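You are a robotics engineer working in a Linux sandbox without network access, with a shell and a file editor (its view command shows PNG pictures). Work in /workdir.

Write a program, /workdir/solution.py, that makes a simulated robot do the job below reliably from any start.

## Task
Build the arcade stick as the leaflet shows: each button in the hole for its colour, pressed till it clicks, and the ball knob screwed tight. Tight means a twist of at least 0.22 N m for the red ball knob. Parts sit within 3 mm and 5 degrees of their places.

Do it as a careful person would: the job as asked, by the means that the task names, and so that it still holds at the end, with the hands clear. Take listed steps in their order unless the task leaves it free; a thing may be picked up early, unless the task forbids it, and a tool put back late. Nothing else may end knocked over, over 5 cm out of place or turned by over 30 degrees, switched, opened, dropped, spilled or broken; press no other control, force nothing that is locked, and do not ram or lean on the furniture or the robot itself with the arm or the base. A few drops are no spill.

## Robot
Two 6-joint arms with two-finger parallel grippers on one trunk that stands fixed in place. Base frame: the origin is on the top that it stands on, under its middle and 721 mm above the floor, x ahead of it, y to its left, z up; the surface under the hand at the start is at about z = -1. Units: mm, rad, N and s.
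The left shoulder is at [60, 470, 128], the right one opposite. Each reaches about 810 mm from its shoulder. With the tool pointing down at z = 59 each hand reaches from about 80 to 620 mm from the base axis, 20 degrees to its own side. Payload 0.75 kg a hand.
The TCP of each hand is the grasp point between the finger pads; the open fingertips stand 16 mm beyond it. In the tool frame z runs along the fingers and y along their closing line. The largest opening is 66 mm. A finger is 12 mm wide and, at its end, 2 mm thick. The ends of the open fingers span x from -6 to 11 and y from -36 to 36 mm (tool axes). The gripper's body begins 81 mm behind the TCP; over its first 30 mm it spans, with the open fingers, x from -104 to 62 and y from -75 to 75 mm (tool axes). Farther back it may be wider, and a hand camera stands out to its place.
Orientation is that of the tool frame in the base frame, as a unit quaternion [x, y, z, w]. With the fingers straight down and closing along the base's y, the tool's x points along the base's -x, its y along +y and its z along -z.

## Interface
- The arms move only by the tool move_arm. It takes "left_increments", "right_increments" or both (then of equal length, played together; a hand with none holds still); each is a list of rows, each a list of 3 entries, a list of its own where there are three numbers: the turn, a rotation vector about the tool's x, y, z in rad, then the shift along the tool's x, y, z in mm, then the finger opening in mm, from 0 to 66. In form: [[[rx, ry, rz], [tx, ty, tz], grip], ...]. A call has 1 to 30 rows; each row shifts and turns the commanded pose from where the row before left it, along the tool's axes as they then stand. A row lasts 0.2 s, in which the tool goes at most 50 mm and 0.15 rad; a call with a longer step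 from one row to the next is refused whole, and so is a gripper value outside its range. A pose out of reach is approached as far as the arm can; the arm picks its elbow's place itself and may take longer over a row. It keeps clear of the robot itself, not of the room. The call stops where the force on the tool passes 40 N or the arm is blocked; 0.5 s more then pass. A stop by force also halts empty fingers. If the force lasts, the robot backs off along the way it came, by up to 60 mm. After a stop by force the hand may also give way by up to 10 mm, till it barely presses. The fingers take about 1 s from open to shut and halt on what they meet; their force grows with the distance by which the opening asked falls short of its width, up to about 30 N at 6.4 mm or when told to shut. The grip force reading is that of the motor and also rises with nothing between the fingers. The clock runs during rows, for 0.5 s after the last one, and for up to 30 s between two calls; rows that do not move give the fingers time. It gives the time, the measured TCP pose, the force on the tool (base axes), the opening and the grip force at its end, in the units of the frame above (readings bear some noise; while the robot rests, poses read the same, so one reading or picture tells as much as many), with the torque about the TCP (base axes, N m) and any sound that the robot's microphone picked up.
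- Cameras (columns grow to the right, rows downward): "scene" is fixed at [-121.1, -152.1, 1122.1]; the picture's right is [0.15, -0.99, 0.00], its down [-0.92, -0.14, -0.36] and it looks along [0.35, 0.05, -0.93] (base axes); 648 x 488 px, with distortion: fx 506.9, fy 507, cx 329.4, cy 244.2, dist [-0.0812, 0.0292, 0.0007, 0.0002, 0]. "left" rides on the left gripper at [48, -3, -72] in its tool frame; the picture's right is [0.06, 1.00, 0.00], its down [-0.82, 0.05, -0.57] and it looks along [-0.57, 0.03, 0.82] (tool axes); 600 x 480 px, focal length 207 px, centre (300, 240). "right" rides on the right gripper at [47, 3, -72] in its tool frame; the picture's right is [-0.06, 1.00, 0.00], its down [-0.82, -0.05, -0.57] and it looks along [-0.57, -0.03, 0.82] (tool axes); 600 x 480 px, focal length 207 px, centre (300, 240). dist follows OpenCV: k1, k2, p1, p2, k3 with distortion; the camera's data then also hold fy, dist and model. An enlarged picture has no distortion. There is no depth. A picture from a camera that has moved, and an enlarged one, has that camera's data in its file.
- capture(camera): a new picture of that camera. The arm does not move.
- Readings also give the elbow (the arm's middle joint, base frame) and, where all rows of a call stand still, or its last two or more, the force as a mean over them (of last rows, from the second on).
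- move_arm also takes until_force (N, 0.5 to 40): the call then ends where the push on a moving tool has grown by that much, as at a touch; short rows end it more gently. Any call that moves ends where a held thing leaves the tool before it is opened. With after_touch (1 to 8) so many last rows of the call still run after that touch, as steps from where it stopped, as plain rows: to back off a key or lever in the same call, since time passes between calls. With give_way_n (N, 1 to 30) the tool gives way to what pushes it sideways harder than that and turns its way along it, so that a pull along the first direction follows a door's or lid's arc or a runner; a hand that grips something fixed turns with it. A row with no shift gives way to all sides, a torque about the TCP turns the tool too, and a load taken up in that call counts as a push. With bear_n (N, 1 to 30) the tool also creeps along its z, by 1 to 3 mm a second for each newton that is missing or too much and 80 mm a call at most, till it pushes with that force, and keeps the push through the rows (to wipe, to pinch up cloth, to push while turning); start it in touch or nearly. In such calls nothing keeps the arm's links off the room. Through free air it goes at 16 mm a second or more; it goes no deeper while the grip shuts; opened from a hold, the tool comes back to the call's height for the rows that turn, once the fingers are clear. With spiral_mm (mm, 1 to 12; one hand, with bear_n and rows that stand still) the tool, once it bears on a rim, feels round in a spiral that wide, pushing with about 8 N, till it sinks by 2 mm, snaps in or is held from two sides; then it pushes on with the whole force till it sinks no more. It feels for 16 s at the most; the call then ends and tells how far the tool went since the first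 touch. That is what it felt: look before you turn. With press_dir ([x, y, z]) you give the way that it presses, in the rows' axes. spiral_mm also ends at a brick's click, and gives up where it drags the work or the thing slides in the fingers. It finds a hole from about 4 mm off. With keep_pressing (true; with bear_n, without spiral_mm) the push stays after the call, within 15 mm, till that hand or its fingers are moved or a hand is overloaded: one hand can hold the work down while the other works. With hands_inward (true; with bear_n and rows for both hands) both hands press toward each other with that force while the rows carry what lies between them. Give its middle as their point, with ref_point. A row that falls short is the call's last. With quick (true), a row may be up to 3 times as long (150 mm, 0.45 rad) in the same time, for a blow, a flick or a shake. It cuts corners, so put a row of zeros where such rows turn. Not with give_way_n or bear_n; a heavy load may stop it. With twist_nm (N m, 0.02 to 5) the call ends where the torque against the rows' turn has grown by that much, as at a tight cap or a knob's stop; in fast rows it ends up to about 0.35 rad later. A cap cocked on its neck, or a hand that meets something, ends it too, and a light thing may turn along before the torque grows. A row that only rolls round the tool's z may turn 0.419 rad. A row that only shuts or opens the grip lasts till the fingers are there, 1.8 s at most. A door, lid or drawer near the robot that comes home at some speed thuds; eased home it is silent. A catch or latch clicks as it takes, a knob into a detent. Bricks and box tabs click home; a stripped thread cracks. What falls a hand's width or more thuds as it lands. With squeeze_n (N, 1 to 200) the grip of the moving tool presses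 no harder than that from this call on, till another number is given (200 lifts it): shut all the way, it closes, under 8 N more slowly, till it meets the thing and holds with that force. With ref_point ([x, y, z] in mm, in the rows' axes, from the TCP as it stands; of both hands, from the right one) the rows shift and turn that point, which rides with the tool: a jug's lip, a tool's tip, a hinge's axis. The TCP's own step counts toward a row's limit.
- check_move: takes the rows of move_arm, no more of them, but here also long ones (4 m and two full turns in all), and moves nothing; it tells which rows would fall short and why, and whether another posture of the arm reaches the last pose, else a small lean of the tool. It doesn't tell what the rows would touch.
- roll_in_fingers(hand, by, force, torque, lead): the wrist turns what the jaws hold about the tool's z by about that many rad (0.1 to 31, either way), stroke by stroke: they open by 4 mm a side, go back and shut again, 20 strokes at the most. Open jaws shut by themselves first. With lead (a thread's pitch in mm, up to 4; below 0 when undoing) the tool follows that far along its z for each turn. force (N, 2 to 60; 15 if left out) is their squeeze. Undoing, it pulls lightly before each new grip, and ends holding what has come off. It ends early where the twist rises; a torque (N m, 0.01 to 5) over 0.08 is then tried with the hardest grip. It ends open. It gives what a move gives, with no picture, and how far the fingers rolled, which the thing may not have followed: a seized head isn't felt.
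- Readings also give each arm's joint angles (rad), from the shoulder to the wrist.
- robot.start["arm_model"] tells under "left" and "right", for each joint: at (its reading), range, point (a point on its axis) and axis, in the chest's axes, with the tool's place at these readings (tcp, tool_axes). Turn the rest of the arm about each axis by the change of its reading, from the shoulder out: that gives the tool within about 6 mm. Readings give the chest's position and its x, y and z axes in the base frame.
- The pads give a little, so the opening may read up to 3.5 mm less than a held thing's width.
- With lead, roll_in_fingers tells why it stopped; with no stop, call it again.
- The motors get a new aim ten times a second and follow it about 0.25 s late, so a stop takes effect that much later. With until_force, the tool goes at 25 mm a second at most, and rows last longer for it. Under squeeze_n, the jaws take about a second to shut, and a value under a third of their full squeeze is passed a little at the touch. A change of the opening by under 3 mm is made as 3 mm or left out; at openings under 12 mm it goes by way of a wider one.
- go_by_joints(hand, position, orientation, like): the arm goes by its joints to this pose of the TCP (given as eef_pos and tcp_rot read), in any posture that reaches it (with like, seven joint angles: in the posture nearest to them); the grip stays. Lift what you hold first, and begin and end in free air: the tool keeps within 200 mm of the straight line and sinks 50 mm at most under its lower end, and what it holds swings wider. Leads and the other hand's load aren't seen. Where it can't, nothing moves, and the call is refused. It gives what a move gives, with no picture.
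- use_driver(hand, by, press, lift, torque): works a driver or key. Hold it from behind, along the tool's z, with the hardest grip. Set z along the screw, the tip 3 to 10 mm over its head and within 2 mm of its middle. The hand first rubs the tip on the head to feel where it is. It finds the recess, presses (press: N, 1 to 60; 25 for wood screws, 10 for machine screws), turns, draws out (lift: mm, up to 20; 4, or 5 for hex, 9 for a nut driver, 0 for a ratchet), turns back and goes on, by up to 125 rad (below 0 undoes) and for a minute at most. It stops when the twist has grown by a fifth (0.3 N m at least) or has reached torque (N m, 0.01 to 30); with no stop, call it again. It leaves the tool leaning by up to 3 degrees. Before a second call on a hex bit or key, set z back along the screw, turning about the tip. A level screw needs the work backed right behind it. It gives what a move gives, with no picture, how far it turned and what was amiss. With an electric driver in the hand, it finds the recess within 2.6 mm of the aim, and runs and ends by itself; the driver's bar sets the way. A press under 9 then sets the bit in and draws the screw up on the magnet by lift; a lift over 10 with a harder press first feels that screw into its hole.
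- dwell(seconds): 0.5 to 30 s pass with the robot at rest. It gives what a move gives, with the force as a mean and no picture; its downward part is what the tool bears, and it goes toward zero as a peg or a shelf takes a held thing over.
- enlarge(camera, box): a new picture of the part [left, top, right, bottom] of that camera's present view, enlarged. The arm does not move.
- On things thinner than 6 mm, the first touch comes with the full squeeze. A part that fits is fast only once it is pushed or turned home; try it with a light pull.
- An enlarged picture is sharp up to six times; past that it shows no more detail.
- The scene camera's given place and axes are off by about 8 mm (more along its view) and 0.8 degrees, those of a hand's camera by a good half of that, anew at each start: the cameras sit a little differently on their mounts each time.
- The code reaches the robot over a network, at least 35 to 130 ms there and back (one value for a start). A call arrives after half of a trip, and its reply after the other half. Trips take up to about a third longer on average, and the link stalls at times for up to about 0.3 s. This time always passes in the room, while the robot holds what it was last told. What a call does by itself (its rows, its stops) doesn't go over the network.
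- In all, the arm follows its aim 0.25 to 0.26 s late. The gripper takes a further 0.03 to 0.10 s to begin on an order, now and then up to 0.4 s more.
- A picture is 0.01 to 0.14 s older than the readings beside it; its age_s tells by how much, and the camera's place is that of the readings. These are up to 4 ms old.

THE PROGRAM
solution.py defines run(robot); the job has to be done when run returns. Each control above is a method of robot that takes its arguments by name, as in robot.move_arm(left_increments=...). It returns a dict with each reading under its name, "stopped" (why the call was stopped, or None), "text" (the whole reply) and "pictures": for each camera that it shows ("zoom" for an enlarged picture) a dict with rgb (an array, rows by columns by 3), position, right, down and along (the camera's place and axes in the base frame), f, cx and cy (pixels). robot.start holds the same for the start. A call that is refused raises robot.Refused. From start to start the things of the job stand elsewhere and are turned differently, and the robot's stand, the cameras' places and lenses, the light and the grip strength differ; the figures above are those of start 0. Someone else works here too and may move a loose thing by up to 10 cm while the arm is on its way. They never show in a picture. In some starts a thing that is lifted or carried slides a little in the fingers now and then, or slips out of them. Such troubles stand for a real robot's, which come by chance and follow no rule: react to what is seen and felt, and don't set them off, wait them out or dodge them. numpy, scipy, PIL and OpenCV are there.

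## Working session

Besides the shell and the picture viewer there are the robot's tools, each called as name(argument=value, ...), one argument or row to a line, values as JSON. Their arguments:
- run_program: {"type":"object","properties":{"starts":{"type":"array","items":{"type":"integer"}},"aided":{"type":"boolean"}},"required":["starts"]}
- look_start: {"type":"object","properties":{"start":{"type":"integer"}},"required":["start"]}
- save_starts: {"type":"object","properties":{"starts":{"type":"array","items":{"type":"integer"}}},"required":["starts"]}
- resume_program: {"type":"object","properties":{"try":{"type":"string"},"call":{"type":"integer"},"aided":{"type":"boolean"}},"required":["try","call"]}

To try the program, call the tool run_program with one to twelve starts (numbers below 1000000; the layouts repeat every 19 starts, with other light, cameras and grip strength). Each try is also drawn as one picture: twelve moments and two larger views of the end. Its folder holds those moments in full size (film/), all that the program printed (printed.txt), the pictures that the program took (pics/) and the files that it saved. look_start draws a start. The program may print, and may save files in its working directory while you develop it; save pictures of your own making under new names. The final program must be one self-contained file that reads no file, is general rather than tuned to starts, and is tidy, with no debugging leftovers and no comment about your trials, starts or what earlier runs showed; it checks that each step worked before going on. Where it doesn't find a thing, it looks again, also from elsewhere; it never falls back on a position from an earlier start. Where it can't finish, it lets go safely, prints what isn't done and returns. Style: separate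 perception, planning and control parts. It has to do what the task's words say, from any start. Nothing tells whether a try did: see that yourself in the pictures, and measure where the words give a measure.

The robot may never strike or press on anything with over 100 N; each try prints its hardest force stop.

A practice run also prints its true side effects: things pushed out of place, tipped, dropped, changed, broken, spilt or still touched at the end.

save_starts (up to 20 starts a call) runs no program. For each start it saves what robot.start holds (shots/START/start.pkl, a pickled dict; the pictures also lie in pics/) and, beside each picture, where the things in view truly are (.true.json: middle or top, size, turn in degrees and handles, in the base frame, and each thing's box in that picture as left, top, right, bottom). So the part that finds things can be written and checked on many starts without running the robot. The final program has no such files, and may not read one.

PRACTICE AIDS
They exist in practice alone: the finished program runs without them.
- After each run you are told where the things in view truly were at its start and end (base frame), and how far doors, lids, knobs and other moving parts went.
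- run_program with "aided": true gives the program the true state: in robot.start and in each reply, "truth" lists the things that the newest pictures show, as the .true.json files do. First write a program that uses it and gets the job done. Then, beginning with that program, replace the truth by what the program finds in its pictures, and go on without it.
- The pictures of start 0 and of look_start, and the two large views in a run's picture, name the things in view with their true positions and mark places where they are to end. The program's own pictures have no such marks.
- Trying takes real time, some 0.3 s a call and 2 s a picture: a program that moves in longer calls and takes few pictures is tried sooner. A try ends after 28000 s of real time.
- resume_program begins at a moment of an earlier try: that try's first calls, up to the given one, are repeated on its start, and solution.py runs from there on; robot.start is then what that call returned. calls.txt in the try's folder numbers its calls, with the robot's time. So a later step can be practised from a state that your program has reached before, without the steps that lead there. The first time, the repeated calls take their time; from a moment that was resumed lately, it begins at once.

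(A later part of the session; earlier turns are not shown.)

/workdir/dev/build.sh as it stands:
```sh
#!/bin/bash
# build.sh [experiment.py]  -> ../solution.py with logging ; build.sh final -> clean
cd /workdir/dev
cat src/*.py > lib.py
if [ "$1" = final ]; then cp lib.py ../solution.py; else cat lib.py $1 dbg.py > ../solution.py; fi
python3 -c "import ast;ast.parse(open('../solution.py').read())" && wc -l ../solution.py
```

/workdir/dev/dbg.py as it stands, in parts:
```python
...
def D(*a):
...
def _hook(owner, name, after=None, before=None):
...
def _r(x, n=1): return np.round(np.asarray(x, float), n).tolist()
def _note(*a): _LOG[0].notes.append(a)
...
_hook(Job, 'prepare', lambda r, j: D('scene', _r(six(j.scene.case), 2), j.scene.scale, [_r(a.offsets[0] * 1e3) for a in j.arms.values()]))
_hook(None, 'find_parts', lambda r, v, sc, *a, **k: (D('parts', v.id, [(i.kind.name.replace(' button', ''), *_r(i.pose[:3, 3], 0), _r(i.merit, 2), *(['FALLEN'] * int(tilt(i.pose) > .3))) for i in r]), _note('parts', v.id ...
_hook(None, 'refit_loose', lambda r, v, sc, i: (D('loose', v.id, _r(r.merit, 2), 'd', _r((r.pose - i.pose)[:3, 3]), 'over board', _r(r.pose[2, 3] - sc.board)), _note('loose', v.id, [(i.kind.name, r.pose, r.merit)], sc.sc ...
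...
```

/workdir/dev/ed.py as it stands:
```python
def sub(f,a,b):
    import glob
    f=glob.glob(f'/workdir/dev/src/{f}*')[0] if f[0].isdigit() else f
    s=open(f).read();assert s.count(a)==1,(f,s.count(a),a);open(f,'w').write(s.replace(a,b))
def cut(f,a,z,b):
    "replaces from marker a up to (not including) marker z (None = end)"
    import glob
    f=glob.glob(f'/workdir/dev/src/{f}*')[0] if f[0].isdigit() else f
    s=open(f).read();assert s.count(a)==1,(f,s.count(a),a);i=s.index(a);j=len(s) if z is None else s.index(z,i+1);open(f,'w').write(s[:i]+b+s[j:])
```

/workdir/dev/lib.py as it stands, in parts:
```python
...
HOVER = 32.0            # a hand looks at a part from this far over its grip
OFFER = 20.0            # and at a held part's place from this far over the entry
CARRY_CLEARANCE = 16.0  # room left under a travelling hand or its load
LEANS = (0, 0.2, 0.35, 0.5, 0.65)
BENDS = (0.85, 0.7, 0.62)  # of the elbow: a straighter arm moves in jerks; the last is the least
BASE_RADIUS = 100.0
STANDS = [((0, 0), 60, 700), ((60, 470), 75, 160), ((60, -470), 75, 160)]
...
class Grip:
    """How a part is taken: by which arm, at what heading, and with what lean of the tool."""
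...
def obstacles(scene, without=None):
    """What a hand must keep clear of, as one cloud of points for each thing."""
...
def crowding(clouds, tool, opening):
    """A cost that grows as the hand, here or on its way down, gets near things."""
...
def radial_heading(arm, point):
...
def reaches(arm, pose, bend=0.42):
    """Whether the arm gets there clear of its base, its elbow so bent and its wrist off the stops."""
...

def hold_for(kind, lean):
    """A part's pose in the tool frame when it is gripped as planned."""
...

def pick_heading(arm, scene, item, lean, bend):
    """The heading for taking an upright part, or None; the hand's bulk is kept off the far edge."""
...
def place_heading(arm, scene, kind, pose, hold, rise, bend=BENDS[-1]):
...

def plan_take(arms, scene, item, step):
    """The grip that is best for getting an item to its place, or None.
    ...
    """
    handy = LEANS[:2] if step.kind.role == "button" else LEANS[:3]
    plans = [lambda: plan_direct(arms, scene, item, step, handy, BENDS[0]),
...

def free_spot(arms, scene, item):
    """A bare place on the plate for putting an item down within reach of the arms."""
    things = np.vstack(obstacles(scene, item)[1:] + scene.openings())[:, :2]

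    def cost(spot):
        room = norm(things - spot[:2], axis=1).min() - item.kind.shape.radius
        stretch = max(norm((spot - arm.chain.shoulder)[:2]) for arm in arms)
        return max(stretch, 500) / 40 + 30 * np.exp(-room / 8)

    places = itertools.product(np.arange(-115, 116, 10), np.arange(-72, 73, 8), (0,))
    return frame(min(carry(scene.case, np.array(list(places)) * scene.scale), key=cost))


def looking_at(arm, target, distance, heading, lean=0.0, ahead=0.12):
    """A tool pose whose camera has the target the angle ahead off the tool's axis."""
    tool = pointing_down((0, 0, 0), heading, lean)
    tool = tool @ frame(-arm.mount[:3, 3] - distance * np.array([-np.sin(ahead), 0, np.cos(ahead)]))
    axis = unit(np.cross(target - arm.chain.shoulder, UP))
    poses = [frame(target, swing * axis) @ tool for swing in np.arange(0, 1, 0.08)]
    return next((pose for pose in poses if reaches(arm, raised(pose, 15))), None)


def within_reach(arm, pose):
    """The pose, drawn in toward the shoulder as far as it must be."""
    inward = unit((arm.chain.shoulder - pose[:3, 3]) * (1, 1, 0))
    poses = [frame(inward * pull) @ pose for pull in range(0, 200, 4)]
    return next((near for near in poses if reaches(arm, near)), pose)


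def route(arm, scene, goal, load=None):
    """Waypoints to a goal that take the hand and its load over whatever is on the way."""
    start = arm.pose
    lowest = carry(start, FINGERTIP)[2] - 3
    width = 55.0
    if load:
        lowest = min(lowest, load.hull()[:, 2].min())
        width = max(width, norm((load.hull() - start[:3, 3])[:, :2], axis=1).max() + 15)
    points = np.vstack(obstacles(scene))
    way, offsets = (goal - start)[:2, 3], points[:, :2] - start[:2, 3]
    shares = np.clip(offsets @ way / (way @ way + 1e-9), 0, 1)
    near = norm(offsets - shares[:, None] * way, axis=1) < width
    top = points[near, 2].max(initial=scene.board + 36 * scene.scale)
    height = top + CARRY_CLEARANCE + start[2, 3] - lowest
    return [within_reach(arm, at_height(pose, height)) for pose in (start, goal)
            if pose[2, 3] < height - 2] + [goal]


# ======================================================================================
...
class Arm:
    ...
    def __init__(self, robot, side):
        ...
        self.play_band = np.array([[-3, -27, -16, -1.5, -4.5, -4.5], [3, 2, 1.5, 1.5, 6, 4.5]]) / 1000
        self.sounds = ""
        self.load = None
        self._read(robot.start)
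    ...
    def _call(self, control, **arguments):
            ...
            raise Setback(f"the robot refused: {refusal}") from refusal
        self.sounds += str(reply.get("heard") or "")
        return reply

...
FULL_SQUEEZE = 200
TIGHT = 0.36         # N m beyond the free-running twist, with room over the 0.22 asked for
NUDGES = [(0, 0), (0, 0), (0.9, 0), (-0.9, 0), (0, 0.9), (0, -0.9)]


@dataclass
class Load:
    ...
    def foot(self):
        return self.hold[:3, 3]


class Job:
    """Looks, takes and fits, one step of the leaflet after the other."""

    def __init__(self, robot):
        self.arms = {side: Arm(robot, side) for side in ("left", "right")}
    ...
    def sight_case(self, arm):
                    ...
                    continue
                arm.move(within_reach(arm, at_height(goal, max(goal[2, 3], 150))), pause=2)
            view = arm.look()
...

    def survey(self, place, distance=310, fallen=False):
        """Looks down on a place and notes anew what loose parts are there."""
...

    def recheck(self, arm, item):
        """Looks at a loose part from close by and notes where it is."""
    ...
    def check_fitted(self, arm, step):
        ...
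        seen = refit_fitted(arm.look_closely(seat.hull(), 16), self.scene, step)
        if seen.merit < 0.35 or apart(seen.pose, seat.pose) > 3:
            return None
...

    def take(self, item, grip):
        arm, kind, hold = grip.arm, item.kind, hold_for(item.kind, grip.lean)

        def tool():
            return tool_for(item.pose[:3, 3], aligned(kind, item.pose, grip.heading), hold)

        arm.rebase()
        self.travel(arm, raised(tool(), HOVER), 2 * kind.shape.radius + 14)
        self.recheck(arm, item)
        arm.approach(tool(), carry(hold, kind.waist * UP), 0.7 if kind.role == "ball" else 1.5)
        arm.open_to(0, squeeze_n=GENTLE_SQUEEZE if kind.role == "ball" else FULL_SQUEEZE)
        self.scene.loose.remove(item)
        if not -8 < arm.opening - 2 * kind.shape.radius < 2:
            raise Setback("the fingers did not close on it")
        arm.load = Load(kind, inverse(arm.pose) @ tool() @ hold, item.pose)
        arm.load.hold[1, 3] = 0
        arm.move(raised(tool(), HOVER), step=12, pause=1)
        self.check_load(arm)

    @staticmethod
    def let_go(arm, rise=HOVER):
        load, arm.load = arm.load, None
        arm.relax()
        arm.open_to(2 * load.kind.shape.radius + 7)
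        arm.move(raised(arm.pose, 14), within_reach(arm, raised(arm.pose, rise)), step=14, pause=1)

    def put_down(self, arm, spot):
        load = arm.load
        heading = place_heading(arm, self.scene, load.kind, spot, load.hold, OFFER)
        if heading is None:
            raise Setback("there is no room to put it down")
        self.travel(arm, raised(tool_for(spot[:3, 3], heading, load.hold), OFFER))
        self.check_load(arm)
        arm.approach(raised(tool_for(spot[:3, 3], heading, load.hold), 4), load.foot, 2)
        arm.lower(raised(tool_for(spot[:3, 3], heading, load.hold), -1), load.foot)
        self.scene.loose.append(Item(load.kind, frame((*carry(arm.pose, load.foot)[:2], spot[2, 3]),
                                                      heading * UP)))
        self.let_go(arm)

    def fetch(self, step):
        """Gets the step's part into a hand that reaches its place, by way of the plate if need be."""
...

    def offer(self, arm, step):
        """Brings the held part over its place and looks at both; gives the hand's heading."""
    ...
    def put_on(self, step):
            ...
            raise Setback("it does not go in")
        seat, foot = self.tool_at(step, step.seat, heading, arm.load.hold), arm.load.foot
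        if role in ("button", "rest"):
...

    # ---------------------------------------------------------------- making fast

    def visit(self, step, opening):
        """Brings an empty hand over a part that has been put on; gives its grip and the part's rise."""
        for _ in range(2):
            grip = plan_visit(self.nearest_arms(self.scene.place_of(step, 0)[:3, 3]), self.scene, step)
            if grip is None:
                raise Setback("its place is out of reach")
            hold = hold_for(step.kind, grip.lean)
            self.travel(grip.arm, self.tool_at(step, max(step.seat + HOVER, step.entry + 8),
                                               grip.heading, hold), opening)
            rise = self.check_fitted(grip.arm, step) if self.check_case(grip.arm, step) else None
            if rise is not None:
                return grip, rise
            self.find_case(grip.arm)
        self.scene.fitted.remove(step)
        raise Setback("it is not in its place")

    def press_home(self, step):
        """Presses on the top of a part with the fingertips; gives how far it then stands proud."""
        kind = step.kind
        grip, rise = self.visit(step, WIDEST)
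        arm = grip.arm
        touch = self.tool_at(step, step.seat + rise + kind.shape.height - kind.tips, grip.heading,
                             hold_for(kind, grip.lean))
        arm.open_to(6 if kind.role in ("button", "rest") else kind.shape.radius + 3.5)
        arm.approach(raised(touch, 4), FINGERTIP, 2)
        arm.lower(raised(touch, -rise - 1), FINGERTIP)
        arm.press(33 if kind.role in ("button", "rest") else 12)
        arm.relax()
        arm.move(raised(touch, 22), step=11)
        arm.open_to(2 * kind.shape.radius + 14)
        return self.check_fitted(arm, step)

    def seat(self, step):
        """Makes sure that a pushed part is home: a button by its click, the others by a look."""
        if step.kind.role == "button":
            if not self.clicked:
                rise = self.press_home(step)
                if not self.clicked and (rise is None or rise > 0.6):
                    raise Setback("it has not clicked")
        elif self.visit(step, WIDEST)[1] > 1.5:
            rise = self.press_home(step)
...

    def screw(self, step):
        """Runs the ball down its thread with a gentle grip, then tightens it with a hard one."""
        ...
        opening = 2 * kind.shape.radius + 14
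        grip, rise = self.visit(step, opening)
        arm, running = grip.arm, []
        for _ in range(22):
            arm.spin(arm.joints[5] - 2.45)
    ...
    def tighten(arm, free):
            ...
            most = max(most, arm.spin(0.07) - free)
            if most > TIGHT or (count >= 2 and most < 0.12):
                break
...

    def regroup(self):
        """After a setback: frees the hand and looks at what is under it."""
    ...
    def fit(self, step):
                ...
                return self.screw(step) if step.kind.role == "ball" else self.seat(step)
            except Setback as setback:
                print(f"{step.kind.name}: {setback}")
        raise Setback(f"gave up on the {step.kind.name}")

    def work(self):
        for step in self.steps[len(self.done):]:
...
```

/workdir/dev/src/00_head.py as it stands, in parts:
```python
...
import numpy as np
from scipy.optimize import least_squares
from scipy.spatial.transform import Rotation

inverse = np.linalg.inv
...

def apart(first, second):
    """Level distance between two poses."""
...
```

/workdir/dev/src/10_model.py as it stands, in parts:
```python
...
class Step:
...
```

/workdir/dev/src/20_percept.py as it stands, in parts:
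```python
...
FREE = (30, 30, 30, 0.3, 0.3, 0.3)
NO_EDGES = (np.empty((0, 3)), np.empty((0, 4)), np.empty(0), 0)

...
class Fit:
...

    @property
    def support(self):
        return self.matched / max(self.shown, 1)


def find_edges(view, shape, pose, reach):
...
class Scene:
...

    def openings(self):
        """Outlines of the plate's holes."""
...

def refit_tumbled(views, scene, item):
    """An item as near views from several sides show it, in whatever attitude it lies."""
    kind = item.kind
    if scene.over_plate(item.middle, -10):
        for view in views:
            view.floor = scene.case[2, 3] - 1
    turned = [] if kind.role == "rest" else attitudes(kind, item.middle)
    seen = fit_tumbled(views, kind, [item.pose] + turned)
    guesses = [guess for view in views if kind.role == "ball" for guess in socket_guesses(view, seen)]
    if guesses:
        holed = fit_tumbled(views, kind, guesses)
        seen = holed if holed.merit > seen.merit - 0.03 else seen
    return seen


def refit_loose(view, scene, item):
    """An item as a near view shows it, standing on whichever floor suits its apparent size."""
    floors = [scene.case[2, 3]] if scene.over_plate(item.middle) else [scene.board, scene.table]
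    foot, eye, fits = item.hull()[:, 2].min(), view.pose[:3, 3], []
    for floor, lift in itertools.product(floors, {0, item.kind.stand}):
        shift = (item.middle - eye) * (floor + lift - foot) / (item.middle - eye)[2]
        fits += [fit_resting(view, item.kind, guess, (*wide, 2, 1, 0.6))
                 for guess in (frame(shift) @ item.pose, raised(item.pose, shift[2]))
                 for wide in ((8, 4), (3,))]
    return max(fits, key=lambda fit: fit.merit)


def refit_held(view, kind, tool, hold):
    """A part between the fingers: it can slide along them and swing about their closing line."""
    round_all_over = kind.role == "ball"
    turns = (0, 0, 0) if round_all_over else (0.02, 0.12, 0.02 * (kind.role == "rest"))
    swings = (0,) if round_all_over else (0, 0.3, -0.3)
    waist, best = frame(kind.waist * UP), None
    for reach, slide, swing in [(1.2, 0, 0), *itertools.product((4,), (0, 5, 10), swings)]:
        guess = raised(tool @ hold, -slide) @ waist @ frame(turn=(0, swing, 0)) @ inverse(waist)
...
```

```bash
cd /workdir/dev && df -h /workdir | tail -1 && cat > e.py <<'EOF'
from ed import *
# ---------------- geometry
sub('00','from scipy.optimize import least_squares\n','from scipy.optimize import least_squares\nfrom scipy.spatial import KDTree\n')
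sub('00','''def apart(first, second):''','''def yaw(pose):
    """A pose's turn about the vertical once it is stood upright."""
    return bearing(rotation(-toppling(pose)) @ pose[:3, 0])


def upright(pose):
    return frame(pose[:3, 3], yaw(pose) * UP)


def apart(first, second):''')
# ---------------- perception
sub('20','''NO_EDGES =''','''TUMBLED = 0.12  # a part that tilts more than this does not stand on its foot
NO_EDGES =''')
sub('20','''    def openings(self):''','''    def floor_under(self, item):
        if self.over_plate(item.middle) and item.middle[2] > self.case[2, 3] - 10:
            return self.case[2, 3]
        return min(item.hull()[:, 2].min(), self.board)

    def openings(self):''')
cut('20','def refit_tumbled(','def refit_held(','''def refit_tumbled(views, scene, item):
    """An item as near views from several sides show it, in whatever attitude it lies."""
    kind = item.kind
    if scene.over_plate(item.middle, -10):
        for view in views:
            view.floor = scene.case[2, 3] - 1
    turned = [] if kind.role == "rest" else attitudes(kind, item.middle)
    seen = fit_tumbled(views, kind, [raised(item.pose, lift) for lift in (0, -10, -20, 10)] + turned)
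    guesses = [guess for view in views if kind.role == "ball" for guess in socket_guesses(view, seen)]
    if guesses:
        holed = fit_tumbled(views, kind, guesses)
        seen = holed if holed.merit > seen.merit - 0.03 else seen
    if tilt(seen.pose) < TUMBLED:
        seen.pose = frame(seen.middle - kind.shape.height / 2 * UP, yaw(seen.pose) * UP)
    return seen


def refit_loose(view, scene, item):
    """An item as a near view shows it, resting at whichever height suits its apparent size."""
    foot, eye, fits = item.hull()[:, 2].min(), view.pose[:3, 3], []
    floors = {scene.board, scene.board + item.kind.stand, scene.table}
    if scene.floor_under(item) > scene.board:
        floors, view.floor = {scene.case[2, 3]}, scene.case[2, 3] - 3
    if min(abs(foot - floor) for floor in floors) > 3:
        floors.add(foot)
    for floor in floors:
        shift = (item.middle - eye) * (floor - foot) / (item.middle - eye)[2]
        fits += [fit_resting(view, item.kind, guess, (*wide, 2, 1, 0.6))
                 for guess in (frame(shift) @ item.pose, raised(item.pose, shift[2]))
                 for wide in ((8, 4), (3,))]
    return max(fits, key=lambda fit: fit.merit)


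''')
# ---------------- planning
sub('30','BASE_RADIUS = 100.0','''STANDING = (0, 0.15, -0.15, 0.3, -0.3)          # slants from which a part settles on its foot
LYING = (1.45, -1.45, 1.2, -1.2, 1.7, -1.7)     # and on its side
LOOKOUT = 150.0         # a hand that looks round stays over this height
BASE_RADIUS = 100.0''')
cut('30','def hold_for(','def pick_heading(','''def lowest_tip(tool):
    return carry(tool, FINGER_END)[:, 2].min()


def points_down_enough(tool):
    """Whether the fingertips are about level, and the rest of the hand is above them."""
    return (tool[2, 2] < -0.72 and abs(tool[2, 1]) < 0.3
            and carry(tool, BODY_CORNERS)[:, 2].min() > lowest_tip(tool) + 12)


def hold_for(kind, lean):
    """A part's pose in the tool frame when the tool leans so far from the part's axis."""
    depth = max(kind.waist - kind.tips - 4.9 * abs(np.sin(lean)), 1.0) / max(np.cos(lean), 0.5)
    return (frame(FINGERTIP - depth * np.array([0.1, 0, 1]))
            @ inverse(pointing_down(kind.waist * UP, 0, lean)))


def tool_for(pose, heading, hold):
    """The tool's pose at which a held part has the place and the axis of a pose."""
    return frame(pose[:3, 3], toppling(pose)) @ frame(turn=heading * UP) @ inverse(hold)


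def aligned(kind, pose, heading):
    """The heading itself for a turned part; for the bar, the nearest one along it."""
    if kind.role != "rest":
        return heading
    return heading + wrapped(2 * (yaw(pose) - heading)) / 2


def headings_for(arm, kind, pose):
    if kind.role == "rest":
        return wrapped(yaw(pose) + np.array([0, np.pi]))
    return radial_heading(arm, pose[:3, 3]) + np.radians(np.arange(-120, 121, 10))


def best_grip(arm, kind, pose, hold, clouds, margin, rise, liked, bend):
    """The heading at which a hand best holds a part at a pose, with its cost, or None.

    The fingers open by margin beyond the part, and the hand has to reach rise mm over it.
    """
    options = []
    for heading in headings_for(arm, kind, pose):
        tool = tool_for(pose, heading, hold)
        if points_down_enough(tool) and reaches(arm, tool, bend) and reaches(arm, raised(tool, rise)):
            cost = crowding(clouds, tool, 2 * kind.shape.radius + margin) + 60 * tool[2, 1] ** 2
            options.append((cost + 0.7 * wrapped(heading - liked) ** 2, heading))
    return min(options, default=None)


''')
sub('30','''def plan_take(arms''','''def slanted(kind, slant):
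    """A part tipped about its y axis, resting on the origin."""
    item = Item(kind, frame(turn=(0, slant, 0)))
    return frame((-item.middle[0], 0, -item.hull()[:, 2].min())) @ item.pose


def plan_set_down(arm, scene, kind, hold, spot, slants=STANDING + LYING):
    """A heading and an attitude in which a held part can be left on a spot, or None."""
    for attitude in (slanted(kind, slant) for slant in slants):
        heading = place_heading(arm, scene, kind, spot, hold @ inverse(attitude), OFFER)
        if heading is not None:
            return heading, attitude
    return None


def plan_righting(arms, scene, item, spot):
    """A grip by which a tumbled item can be stood on a spot, or at least laid there, or None.

    The hand leans one way to take the item and the other way to leave it.
    """
    leans = sorted(np.arange(-2.4, 2.5, 0.1),
                   key=lambda lean: max(abs(lean) - 0.15, tilt(item.pose) - abs(lean)))
    for slants, lean, arm in itertools.product((STANDING, LYING), leans, arms):
        heading = pick_heading(arm, scene, item, lean, BENDS[-1])
        if heading is not None and plan_set_down(arm, scene, item.kind, hold_for(item.kind, lean),
                                                 spot, slants):
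            return Grip(arm, heading, lean)
    return None


def plan_take(arms''')
sub('30','''    handy = LEANS[:2]''','''    if tilt(item.pose) > TUMBLED:
        return plan_righting(arms, scene, item, free_spot(arms, scene, item))
    handy = LEANS[:2]''')
cut('30','def free_spot(','def within_reach(','''def free_spot(arms, scene, item):
    """A bare place on the plate for putting an item down within reach of the arms."""
    things = KDTree(np.vstack(obstacles(scene, item)[1:] + scene.openings())[:, :2])
    shape = item.kind.shape
    spine = np.outer(np.linspace(-1, 1, 7), (shape.hull()[:, 0].max() - shape.radius, 0, 0))

    def cost(spot):
        room = things.query(carry(spot, spine)[:, :2])[0].min() - shape.radius
        stretch = max(norm(spot[:2, 3] - arm.chain.shoulder[:2]) for arm in arms)
        return max(stretch, 500) / 40 + 30 * np.exp(-room / 8)

    places = itertools.product(np.arange(-115, 116, 10), np.arange(-72, 73, 8), (0, np.pi / 2))
    return min((scene.case @ frame(np.multiply((u, v, 0), scene.scale), turn * UP)
                for u, v, turn in places), key=cost)


def looking_at(arm, target, distance, heading, lean=0.0, ahead=0.12):
    """A tool pose whose camera has the target about the angle ahead off the tool's axis, or None."""
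    tool = pointing_down((0, 0, 0), heading, lean)
    tool = tool @ frame(-arm.mount[:3, 3] - distance * np.array([-np.sin(ahead), 0, np.cos(ahead)]))
    axis = unit(np.cross(target - arm.chain.shoulder, UP))
    poses = (frame(target, swing * axis) @ tool for swing in np.arange(0, 1, 0.08))
    poses = (at_height(pose, max(pose[2, 3], LOOKOUT)) for pose in poses)
    return next((pose for pose in poses if reaches(arm, raised(pose, 15))), None)


''')
cut('30','def route(',None,'''def route(arm, scene, goal, load=None):
    """Waypoints to a goal that take the hand and its load over whatever is on the way."""
    start, ends = arm.pose, (arm.pose, goal)
    outline = np.array([FINGERTIP + 3 * UP])
    if load:
        outline = np.vstack([outline, carry(inverse(start), load.hull())])
    spread = np.vstack([outline @ pose[:3, :3].T for pose in ends])
    width = max(55 + 180 * max(norm(pose[:2, 2]) for pose in ends),
                norm(spread[:, :2], axis=1).max() + 15)
    points = np.vstack(obstacles(scene))
    way, offsets = (goal - start)[:2, 3], points[:, :2] - start[:2, 3]
    shares = np.clip(offsets @ way / (way @ way + 1e-9), 0, 1)
    near = norm(offsets - shares[:, None] * way, axis=1) < width
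    top = points[near, 2].max(initial=scene.board + 36 * scene.scale)
    height = top + CARRY_CLEARANCE - spread[:, 2].min()
    return [within_reach(arm, at_height(pose, height)) for pose in ends
            if pose[2, 3] < height - 2] + [goal]
''')
# ---------------- control
sub('40','''        self.sounds = ""
''','''        self.snapped = False
''')
sub('40','''        self.sounds += str(reply.get("heard") or "")
''','''        heard = str(reply.get("heard") or "")
        self.snapped = (self.snapped or "snap" in heard or "click" in heard) and "pop" not in heard
''')
sub('40','''    @property
    def snapped(self):
        return "snap" in self.sounds or "click" in self.sounds

''','')
# ---------------- job
sub('50','''TIGHT = 0.36         # N m beyond the free-running twist, with room over the 0.22 asked for
''','''TIGHT = 0.30         # N m beyond the free-running twist, with room over the 0.22 asked for
''')
sub('50','''(0, -0.9)]
''','''(0, -0.9)]
TROUBLES = (Setback, np.linalg.LinAlgError, cv2.error)
''')
sub('50','''        return self.hold[:3, 3]
''','''        return self.hold[:3, 3]

    @property
    def askew(self):
        """Whether it was taken as it had tumbled; the bar's flat sides square it in the pads."""
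        return tilt(self.source) > TUMBLED and self.kind.role != "rest"
''')
sub('50','''arm.move(within_reach(arm, at_height(goal, max(goal[2, 3], 150))), pause=2)''','''arm.move(goal, pause=2)''')
cut('50','    def survey(','    def recheck(','''    def survey(self, place, distance=310, lost=None):
        """Looks down on a place and notes anew what stands there, or lies there of a lost kind."""
        target = np.array([*place[:2], self.scene.board])
        arm = self.nearest_arms(target)[0]
        goal = looking_at(arm, target, distance, -arm.outward * 1.5, ahead=0.08)
        if goal is None:
            return
        self.travel(arm, goal, None if arm.load else WIDEST)
        view = self.look_past_load(arm, [100, 0, 500, 320])
        kinds = dict.fromkeys(step.kind for step in self.steps if step not in self.scene.fitted)
        seen = [item for kind in kinds for item in find_standing(view, self.scene, kind)]
        if lost:
            seen += find_tumbled(view, self.scene, lost, seen)
        elsewhere = [item for item in self.scene.loose if norm((item.middle - target)[:2]) > 70]
        self.scene.loose = distinct(elsewhere + seen)

    def inspect(self, item):
        """Looks at a tumbled part from several sides; tells whether it is really there."""
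        arm, views = self.nearest_arms(item.middle)[0], []
        for turn, lean in ((-1.2, 0.35), (0, 0.5), (1.2, 0.35)):
            goal = looking_at(arm, item.middle, 210, radial_heading(arm, item.middle) + turn, lean)
            if goal is not None:
                self.travel(arm, goal, WIDEST)
                views.append(arm.look_closely(item.hull(), 25))
        seen = views and refit_tumbled(views, self.scene, item)
        if seen and seen.merit > 0.6 and not any(overlap(seen, part) for part in self.scene.assembled()):
            item.pose, item.merit, item.sure = seen.pose, seen.merit, True
        else:
            self.scene.loose.remove(item)
        self.scene.loose = distinct(self.scene.loose)
        return item in self.scene.loose

    def find(self, kind):
        """A loose part of this kind; if none is known, looks on its board and then all round."""
        def preference(item):
            return self.scene.over_plate(item.middle) + item.merit - abs(item.pose[1, 3]) / 500

        board = [(290, 230), (290, 360)]
        bench = [(290, 70), (370, 280), (180, 260), (290, 450), (420, 20), (290, -120), (290, -320)]
        for places in [[], board] + [[place] for place in bench]:
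            for x, y in places:
                self.survey((x, self.arms[kind.side].outward * y),
                            lost=None if places is board else kind)
            for item in sorted(self.scene.loose, key=preference, reverse=True):
                if item.kind is kind and item in self.scene.loose and (item.sure or self.inspect(item)):
                    return item
        raise Setback("it was not found")

''')
sub('50','seen.merit < 0.35 or','seen.merit < 0.5 or')
cut('50','    def take(','    def offer(','''    def take(self, item, grip):
        arm, kind, hold = grip.arm, item.kind, hold_for(item.kind, grip.lean)
        waist = carry(hold, kind.waist * UP)

        def tool():
            return tool_for(item.pose, aligned(kind, item.pose, grip.heading), hold)

        arm.rebase()
        self.travel(arm, raised(tool(), HOVER), 2 * kind.shape.radius + 14)
        self.recheck(arm, item)
        room = lowest_tip(tool()) - self.scene.floor_under(item)
        arm.approach(raised(tool(), max(3 - room, 0)), waist, 0.7 if kind.role == "ball" else 1.5)
        if room < 1:
            arm.lower(raised(tool(), -room - 0.5), waist)
            arm.relax()
        arm.open_to(0, squeeze_n=GENTLE_SQUEEZE if kind.role == "ball" else FULL_SQUEEZE)
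        self.scene.loose.remove(item)
        if not -8 < arm.opening - 2 * kind.shape.radius < 2:
            raise Setback("the fingers did not close on it")
        arm.load = Load(kind, inverse(arm.pose) @ tool() @ hold, item.pose)
        arm.load.hold[1, 3] = 0
        arm.move(raised(tool(), HOVER), step=12, pause=1)
        self.check_load(arm)

    @staticmethod
    def let_go(arm, rise=HOVER):
        load, arm.load = arm.load, None
        arm.relax()
        arm.open_to(2 * load.kind.shape.radius + 7)
        arm.move(raised(arm.pose, 14), within_reach(arm, raised(arm.pose, rise)), step=14, pause=1)

    def put_down(self, arm, spot):
        load = arm.load
        plan = plan_set_down(arm, self.scene, load.kind, load.hold, spot)
        if plan is None:
            raise Setback("there is no room to put it down")
        heading, attitude = plan

        def tool():
            return tool_for(spot, heading, load.hold @ inverse(attitude))

        self.travel(arm, raised(tool(), OFFER))
        self.check_load(arm)
        arm.approach(raised(tool(), 4), load.foot, 2)
        arm.lower(raised(tool(), -1), load.foot)
        pose = self.carried(arm).pose
        if load.askew or tilt(pose) > TUMBLED:
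            self.scene.loose.append(Item(load.kind, pose, sure=False))
        else:
            self.scene.loose.append(Item(load.kind, at_height(upright(pose), spot[2, 3])))
        self.let_go(arm)

    def fetch(self, step):
        """Gets the step's part into a hand that reaches its place, by way of the plate if need be."""
        for _ in range(6):
            arm = self.active
            if arm.load:
                heading = fitting_heading(arm, self.scene, step, arm.load.hold)
                if heading is not None and not arm.load.askew:
                    return arm
                self.put_down(arm, free_spot(self.arms.values(), self.scene, self.carried(arm)))
            item = self.find(step.kind)
            grip = plan_take(self.nearest_arms(item.middle), self.scene, item, step)
            if grip is None:
                break
            self.take(item, grip)
        raise Setback("it is out of reach")

    # ---------------------------------------------------------------- putting on

    def tool_at(self, step, height, heading, hold):
        """The tool's pose with the held part's foot at a height over the step's place."""
        place = self.scene.place_of(step, height)
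        return tool_for(place, aligned(step.kind, place, heading), hold)

''')
cut('50','''        seat, foot = self.tool_at(step, step.seat''','''    # ---------------------------------------------------------------- making fast''','''        rise = self.slide_down(arm, step, self.tool_at(step, step.seat, heading, arm.load.hold))
        self.scene.fitted.append(step)
        self.let_go(arm)
        if role == "button":
            self.press_home(arm, step, rise)

    def slide_down(self, arm, step, seat):
        """Takes an entered part down to where it is let go; gives the height left to its seat.

        A button is let go before it clicks, since fingers that hold it could pull it out again.
        """
        role, foot = step.kind.role, arm.load.foot
        rise = 0 if role == "rest" else max(self.scene.case[2, 3] + 3 - lowest_tip(seat), 4.5)
        goal = raised(seat, rise)
        if role in ("washer", "sleeve"):
            arm.lower(goal, foot, 8)
        elif role != "ball":
            arm.step_down(max(-arm.miss(goal, foot)[2], 1), goal, foot, gain=0)
        if role == "rest":
            arm.press(12, foot)
        return rise

''')
cut('50','    def visit(','    def screw(','''    def visit(self, step, opening):
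        """Brings an empty hand over a part that has been put on; gives the arm and the part's rise."""
        for _ in range(2):
            grip = plan_visit(self.nearest_arms(self.scene.place_of(step, 0)[:3, 3]), self.scene, step)
            if grip is None:
                raise Setback("its place is out of reach")
            arm, hold = grip.arm, hold_for(step.kind, grip.lean)
            self.travel(arm, self.tool_at(step, max(step.seat + HOVER, step.entry + 8),
                                          grip.heading, hold), opening)
            rise = self.check_fitted(arm, step) if self.check_case(arm, step) else None
            if rise is not None:
                return arm, rise
            self.find_case(arm)
        self.scene.fitted.remove(step)
        raise Setback("it is not in its place")

    def press_home(self, arm, step, rise):
        """Presses with the fingertips on the top of a part that is up to rise mm over its seat."""
        kind, solid = step.kind, step.kind.role in ("button", "rest")
        top = self.scene.place_of(step, step.seat + kind.shape.height)[:3, 3]
        touch = frame(top - (*carry(arm.pose, FINGERTIP)[:2], lowest_tip(arm.pose))) @ arm.pose
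        arm.open_to(6 if solid else kind.shape.radius + 3.5)
        arm.approach(raised(touch, rise + 3), FINGERTIP, 2)
        arm.lower(raised(touch, -1), FINGERTIP)
        arm.press(33 if solid else 12)
        arm.relax()
        arm.move(raised(touch, 22), step=11)

    def seat(self, step):
        """Makes sure that a pushed part is home: a button by its click, the others by a look."""
        button = step.kind.role == "button"
        if button and self.clicked:
            return
        arm, rise = self.visit(step, WIDEST)
        if button or rise > 1.5:
            self.press_home(arm, step, rise)
            arm.open_to(2 * step.kind.shape.radius + 14)
            rise = 0 if button and self.clicked else self.check_fitted(arm, step)
            if rise is None or rise > (0.6 if button else 2.5):
                raise Setback("it is not down on its seat")

''')
sub('50','''        grip, rise = self.visit(step, opening)
        arm, running = grip.arm, []
''','''        arm, rise = self.visit(step, opening)
        running = []
''')
sub('50','if most > TIGHT or (count','if most > 1.2 * TIGHT or (count')
cut('50','    def regroup(','    def work(','''    def regroup(self, step):
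        """After a setback: frees the hand and looks for what it may have lost."""
        arm = self.active
        under = frame(carry(arm.pose, FINGERTIP))
        arm.rebase()
        arm.open_to(arm.grip)
        if arm.load and self.holds(arm):
            return
        dropped, arm.load = arm.load, None
        arm.open_to(arm.opening + 7)
        place = self.scene.place_of(step, 0)
        if dropped and apart(under, place) < 8:
            self.scene.fitted.append(step)
        if step not in self.scene.fitted:
            self.survey(under[:3, 3], 250, lost=step.kind)
            if apart(under, place) < 25:
                self.scene.loose = distinct(self.scene.loose + [Item(step.kind, place, 0, sure=False)])

    def fit(self, step):
        """Does one step, in several attempts if need be."""
        for arm in self.arms.values():
            arm.snapped = False
        for attempt in range(10):
            try:
                if attempt:
                    self.regroup(step)
                if step not in self.scene.fitted:
                    self.put_on(step)
                return self.screw(step) if step.kind.role == "ball" else self.seat(step)
            except TROUBLES as trouble:
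                print(f"{step.kind.name}: {trouble}")
        raise Setback(f"gave up on the {step.kind.name}")

''')
sub('50','''            except Setback as setback:
                print(f"withdrawing: {setback}")''','''            except TROUBLES as trouble:
                print(f"withdrawing: {trouble}")''')
sub('50','''    except Setback as setback:
        print(f"Stopped: {setback}.")''','''    except TROUBLES as trouble:
        print(f"Stopped: {trouble}.")''')
s=open('dbg.py').read()
i=s.index("_hook(None, 'find_parts'"); j=s.index('\n',i)
s=s[:i]+'''def _items(r): return [(i.kind.name.replace(' button', '').replace('large ', ''), *_r(i.pose[:3, 3], 0), _r(i.merit, 2), *([f'tilt{tilt(i.pose):.2f}' + '?' * (not i.sure)] * int(tilt(i.pose) > .1 or not i.sure))) for i in r]
def _surveyed(r, j, *a, **k):
    sc, n = j.scene, max(_LOG[0].views, default=0); D('parts', n, _items(sc.loose)); _note('parts', n, [(i.kind.name, i.pose, i.merit) for i in sc.loose], sc.scale, sc.case, len(sc.fitted))
_hook(Job, 'survey', _surveyed)
_hook(None, 'refit_tumbled', lambda r, vs, sc, i: (D('inspected', [v.id for v in vs], _items([i, r])), [_note('loose', v.id, [(i.kind.name, r.pose, r.merit)], sc.scale, sc.case, i.pose) for v in vs]))
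_hook(None, 'plan_set_down', lambda r, arm, sc, k, h, spot, *a: a or D('set down', _r(spot[:3, 3]), r and (_r(np.degrees(r[0])), _r(tilt(r[1]), 2))))'''+s[j:]
open('dbg.py','w').write(s)
EOF
python3 e.py && ./build.sh && cat off.py sh.py | head -90
```

```text
/dev/vda        252G  3.8G   78G   5% /
2149 ../solution.py
from lib import *
import lib,pickle,glob,json,plot,sys,os
np.set_printoptions(precision=2,suppress=True,linewidth=200)
class Run:
    def __init__(s,name):
        s.dir=glob.glob(f'/workdir/runs/{name}')[0];s.calls,s.meta,s.notes=pickle.load(open(s.dir+'/log.pkl','rb'))
        fs=sorted(glob.glob(s.dir+'/pics/*.png'),key=lambda f:int(os.path.basename(f).split('_')[0]))
        ids=[i for i,c in enumerate(s.calls) if c[0] in('capture','enlarge')]
        s.files=dict(zip(ids[::-1],fs[::-1]));s.truth=s.calls[0][2].get('truth')
    def view(s,i,fingers=False):
        p=dict(next(iter(s.calls[i][2]['pictures'].values())));p['rgb']=cv2.imread(s.files[i])[...,::-1];m=s.meta[i]
        v=View(p,m['pose'],m['joints'],m['opening'],m['balance']);v.bgr=p['rgb'][...,::-1].copy();v.id=i;v.side=m['side'];v.tool=m['tool']
        if not fingers:
            for o in finger_outlines(v.opening): v.hide(carry(m['tool'],o),convex=False)
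        return v
def draw(v,items=(),crop=None,size=None,label=''):
    im=v.bgr;o=np.zeros(2);k=1
    if crop is not None:
        c=v.pixels(np.array(crop[0],float));h=crop[1]*v.focal/carry(inverse(v.pose),crop[0])[2];k=size/2/h;o=c-h
        im=cv2.warpAffine(im,np.array([[k,0,-o[0]*k],[0,k,-o[1]*k]]),(size,size),flags=cv2.INTER_CUBIC)
    im=im.copy()
    for (shape,pose),col in zip(items,[(255,0,255),(255,255,0),(0,255,0)]*20):
        e=shape.edges(carry(inverse(pose),v.pose[:3,3]),v)
        for p in (v.pixels(carry(pose,e.points))-o)*k:
            if abs(p).max()<5000: cv2.circle(im,tuple((p*16).astype(int).tolist()),10,col,-1,cv2.LINE_AA,4)
    cv2.putText(im,f'{v.id} {label}',(3,14),0,.45,(0,255,255),1,cv2.LINE_AA);return im
class _U(pickle.Unpickler):
    def persistent_load(s,p): return None if p=='robot' else getattr(lib,p)
def job_at(r,n):
    cs=sorted(int(os.path.basename(f)[2:-4]) for f in glob.glob(r.dir+'/ck*.pkl'))
    return _U(open(r.dir+f'/ck{max(c for c in cs if c<=n)}.pkl','rb')).load()
def tile(ims,n=2,k=1):
    ims=[cv2.resize(i,None,fx=k,fy=k,interpolation=cv2.INTER_AREA) for i in ims];ims+=[ims[0]*0]*(-len(ims)%n)
    cv2.imwrite('/workdir/dev/t.png',np.vstack([np.hstack(ims[i:i+n]) for i in range(0,len(ims),n)]))
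from off import *
# sh.py RUN ids...  : draws logged fits
ims=[]
for a in sys.argv[1:]:
    if a.startswith('r'): r=Run(a[1:]+'*');continue
    i=int(a);v=r.view(i);ns=[n for n in r.notes if isinstance(n[1],int) and n[1]==i];its=[];lab=''
    for n in ns[-1:]:
        K={s.kind.name:s.kind for s in leaflet(n[3])}
        if n[0]=='case': its=[(CaseShape(n[3],leaflet(n[3])[:min(n[4],12)]),n[2])]
        else: its=[(K[k].shape,p) for k,p,m in n[2]];lab=str([round(float(m),2) for k,p,m in n[2]])
    ims.append(draw(v,its,label=lab))
tile(ims,3 if len(ims)>4 or len(ims)==3 else 2,.7 if len(ims)>4 or len(ims)==3 else 1)
```

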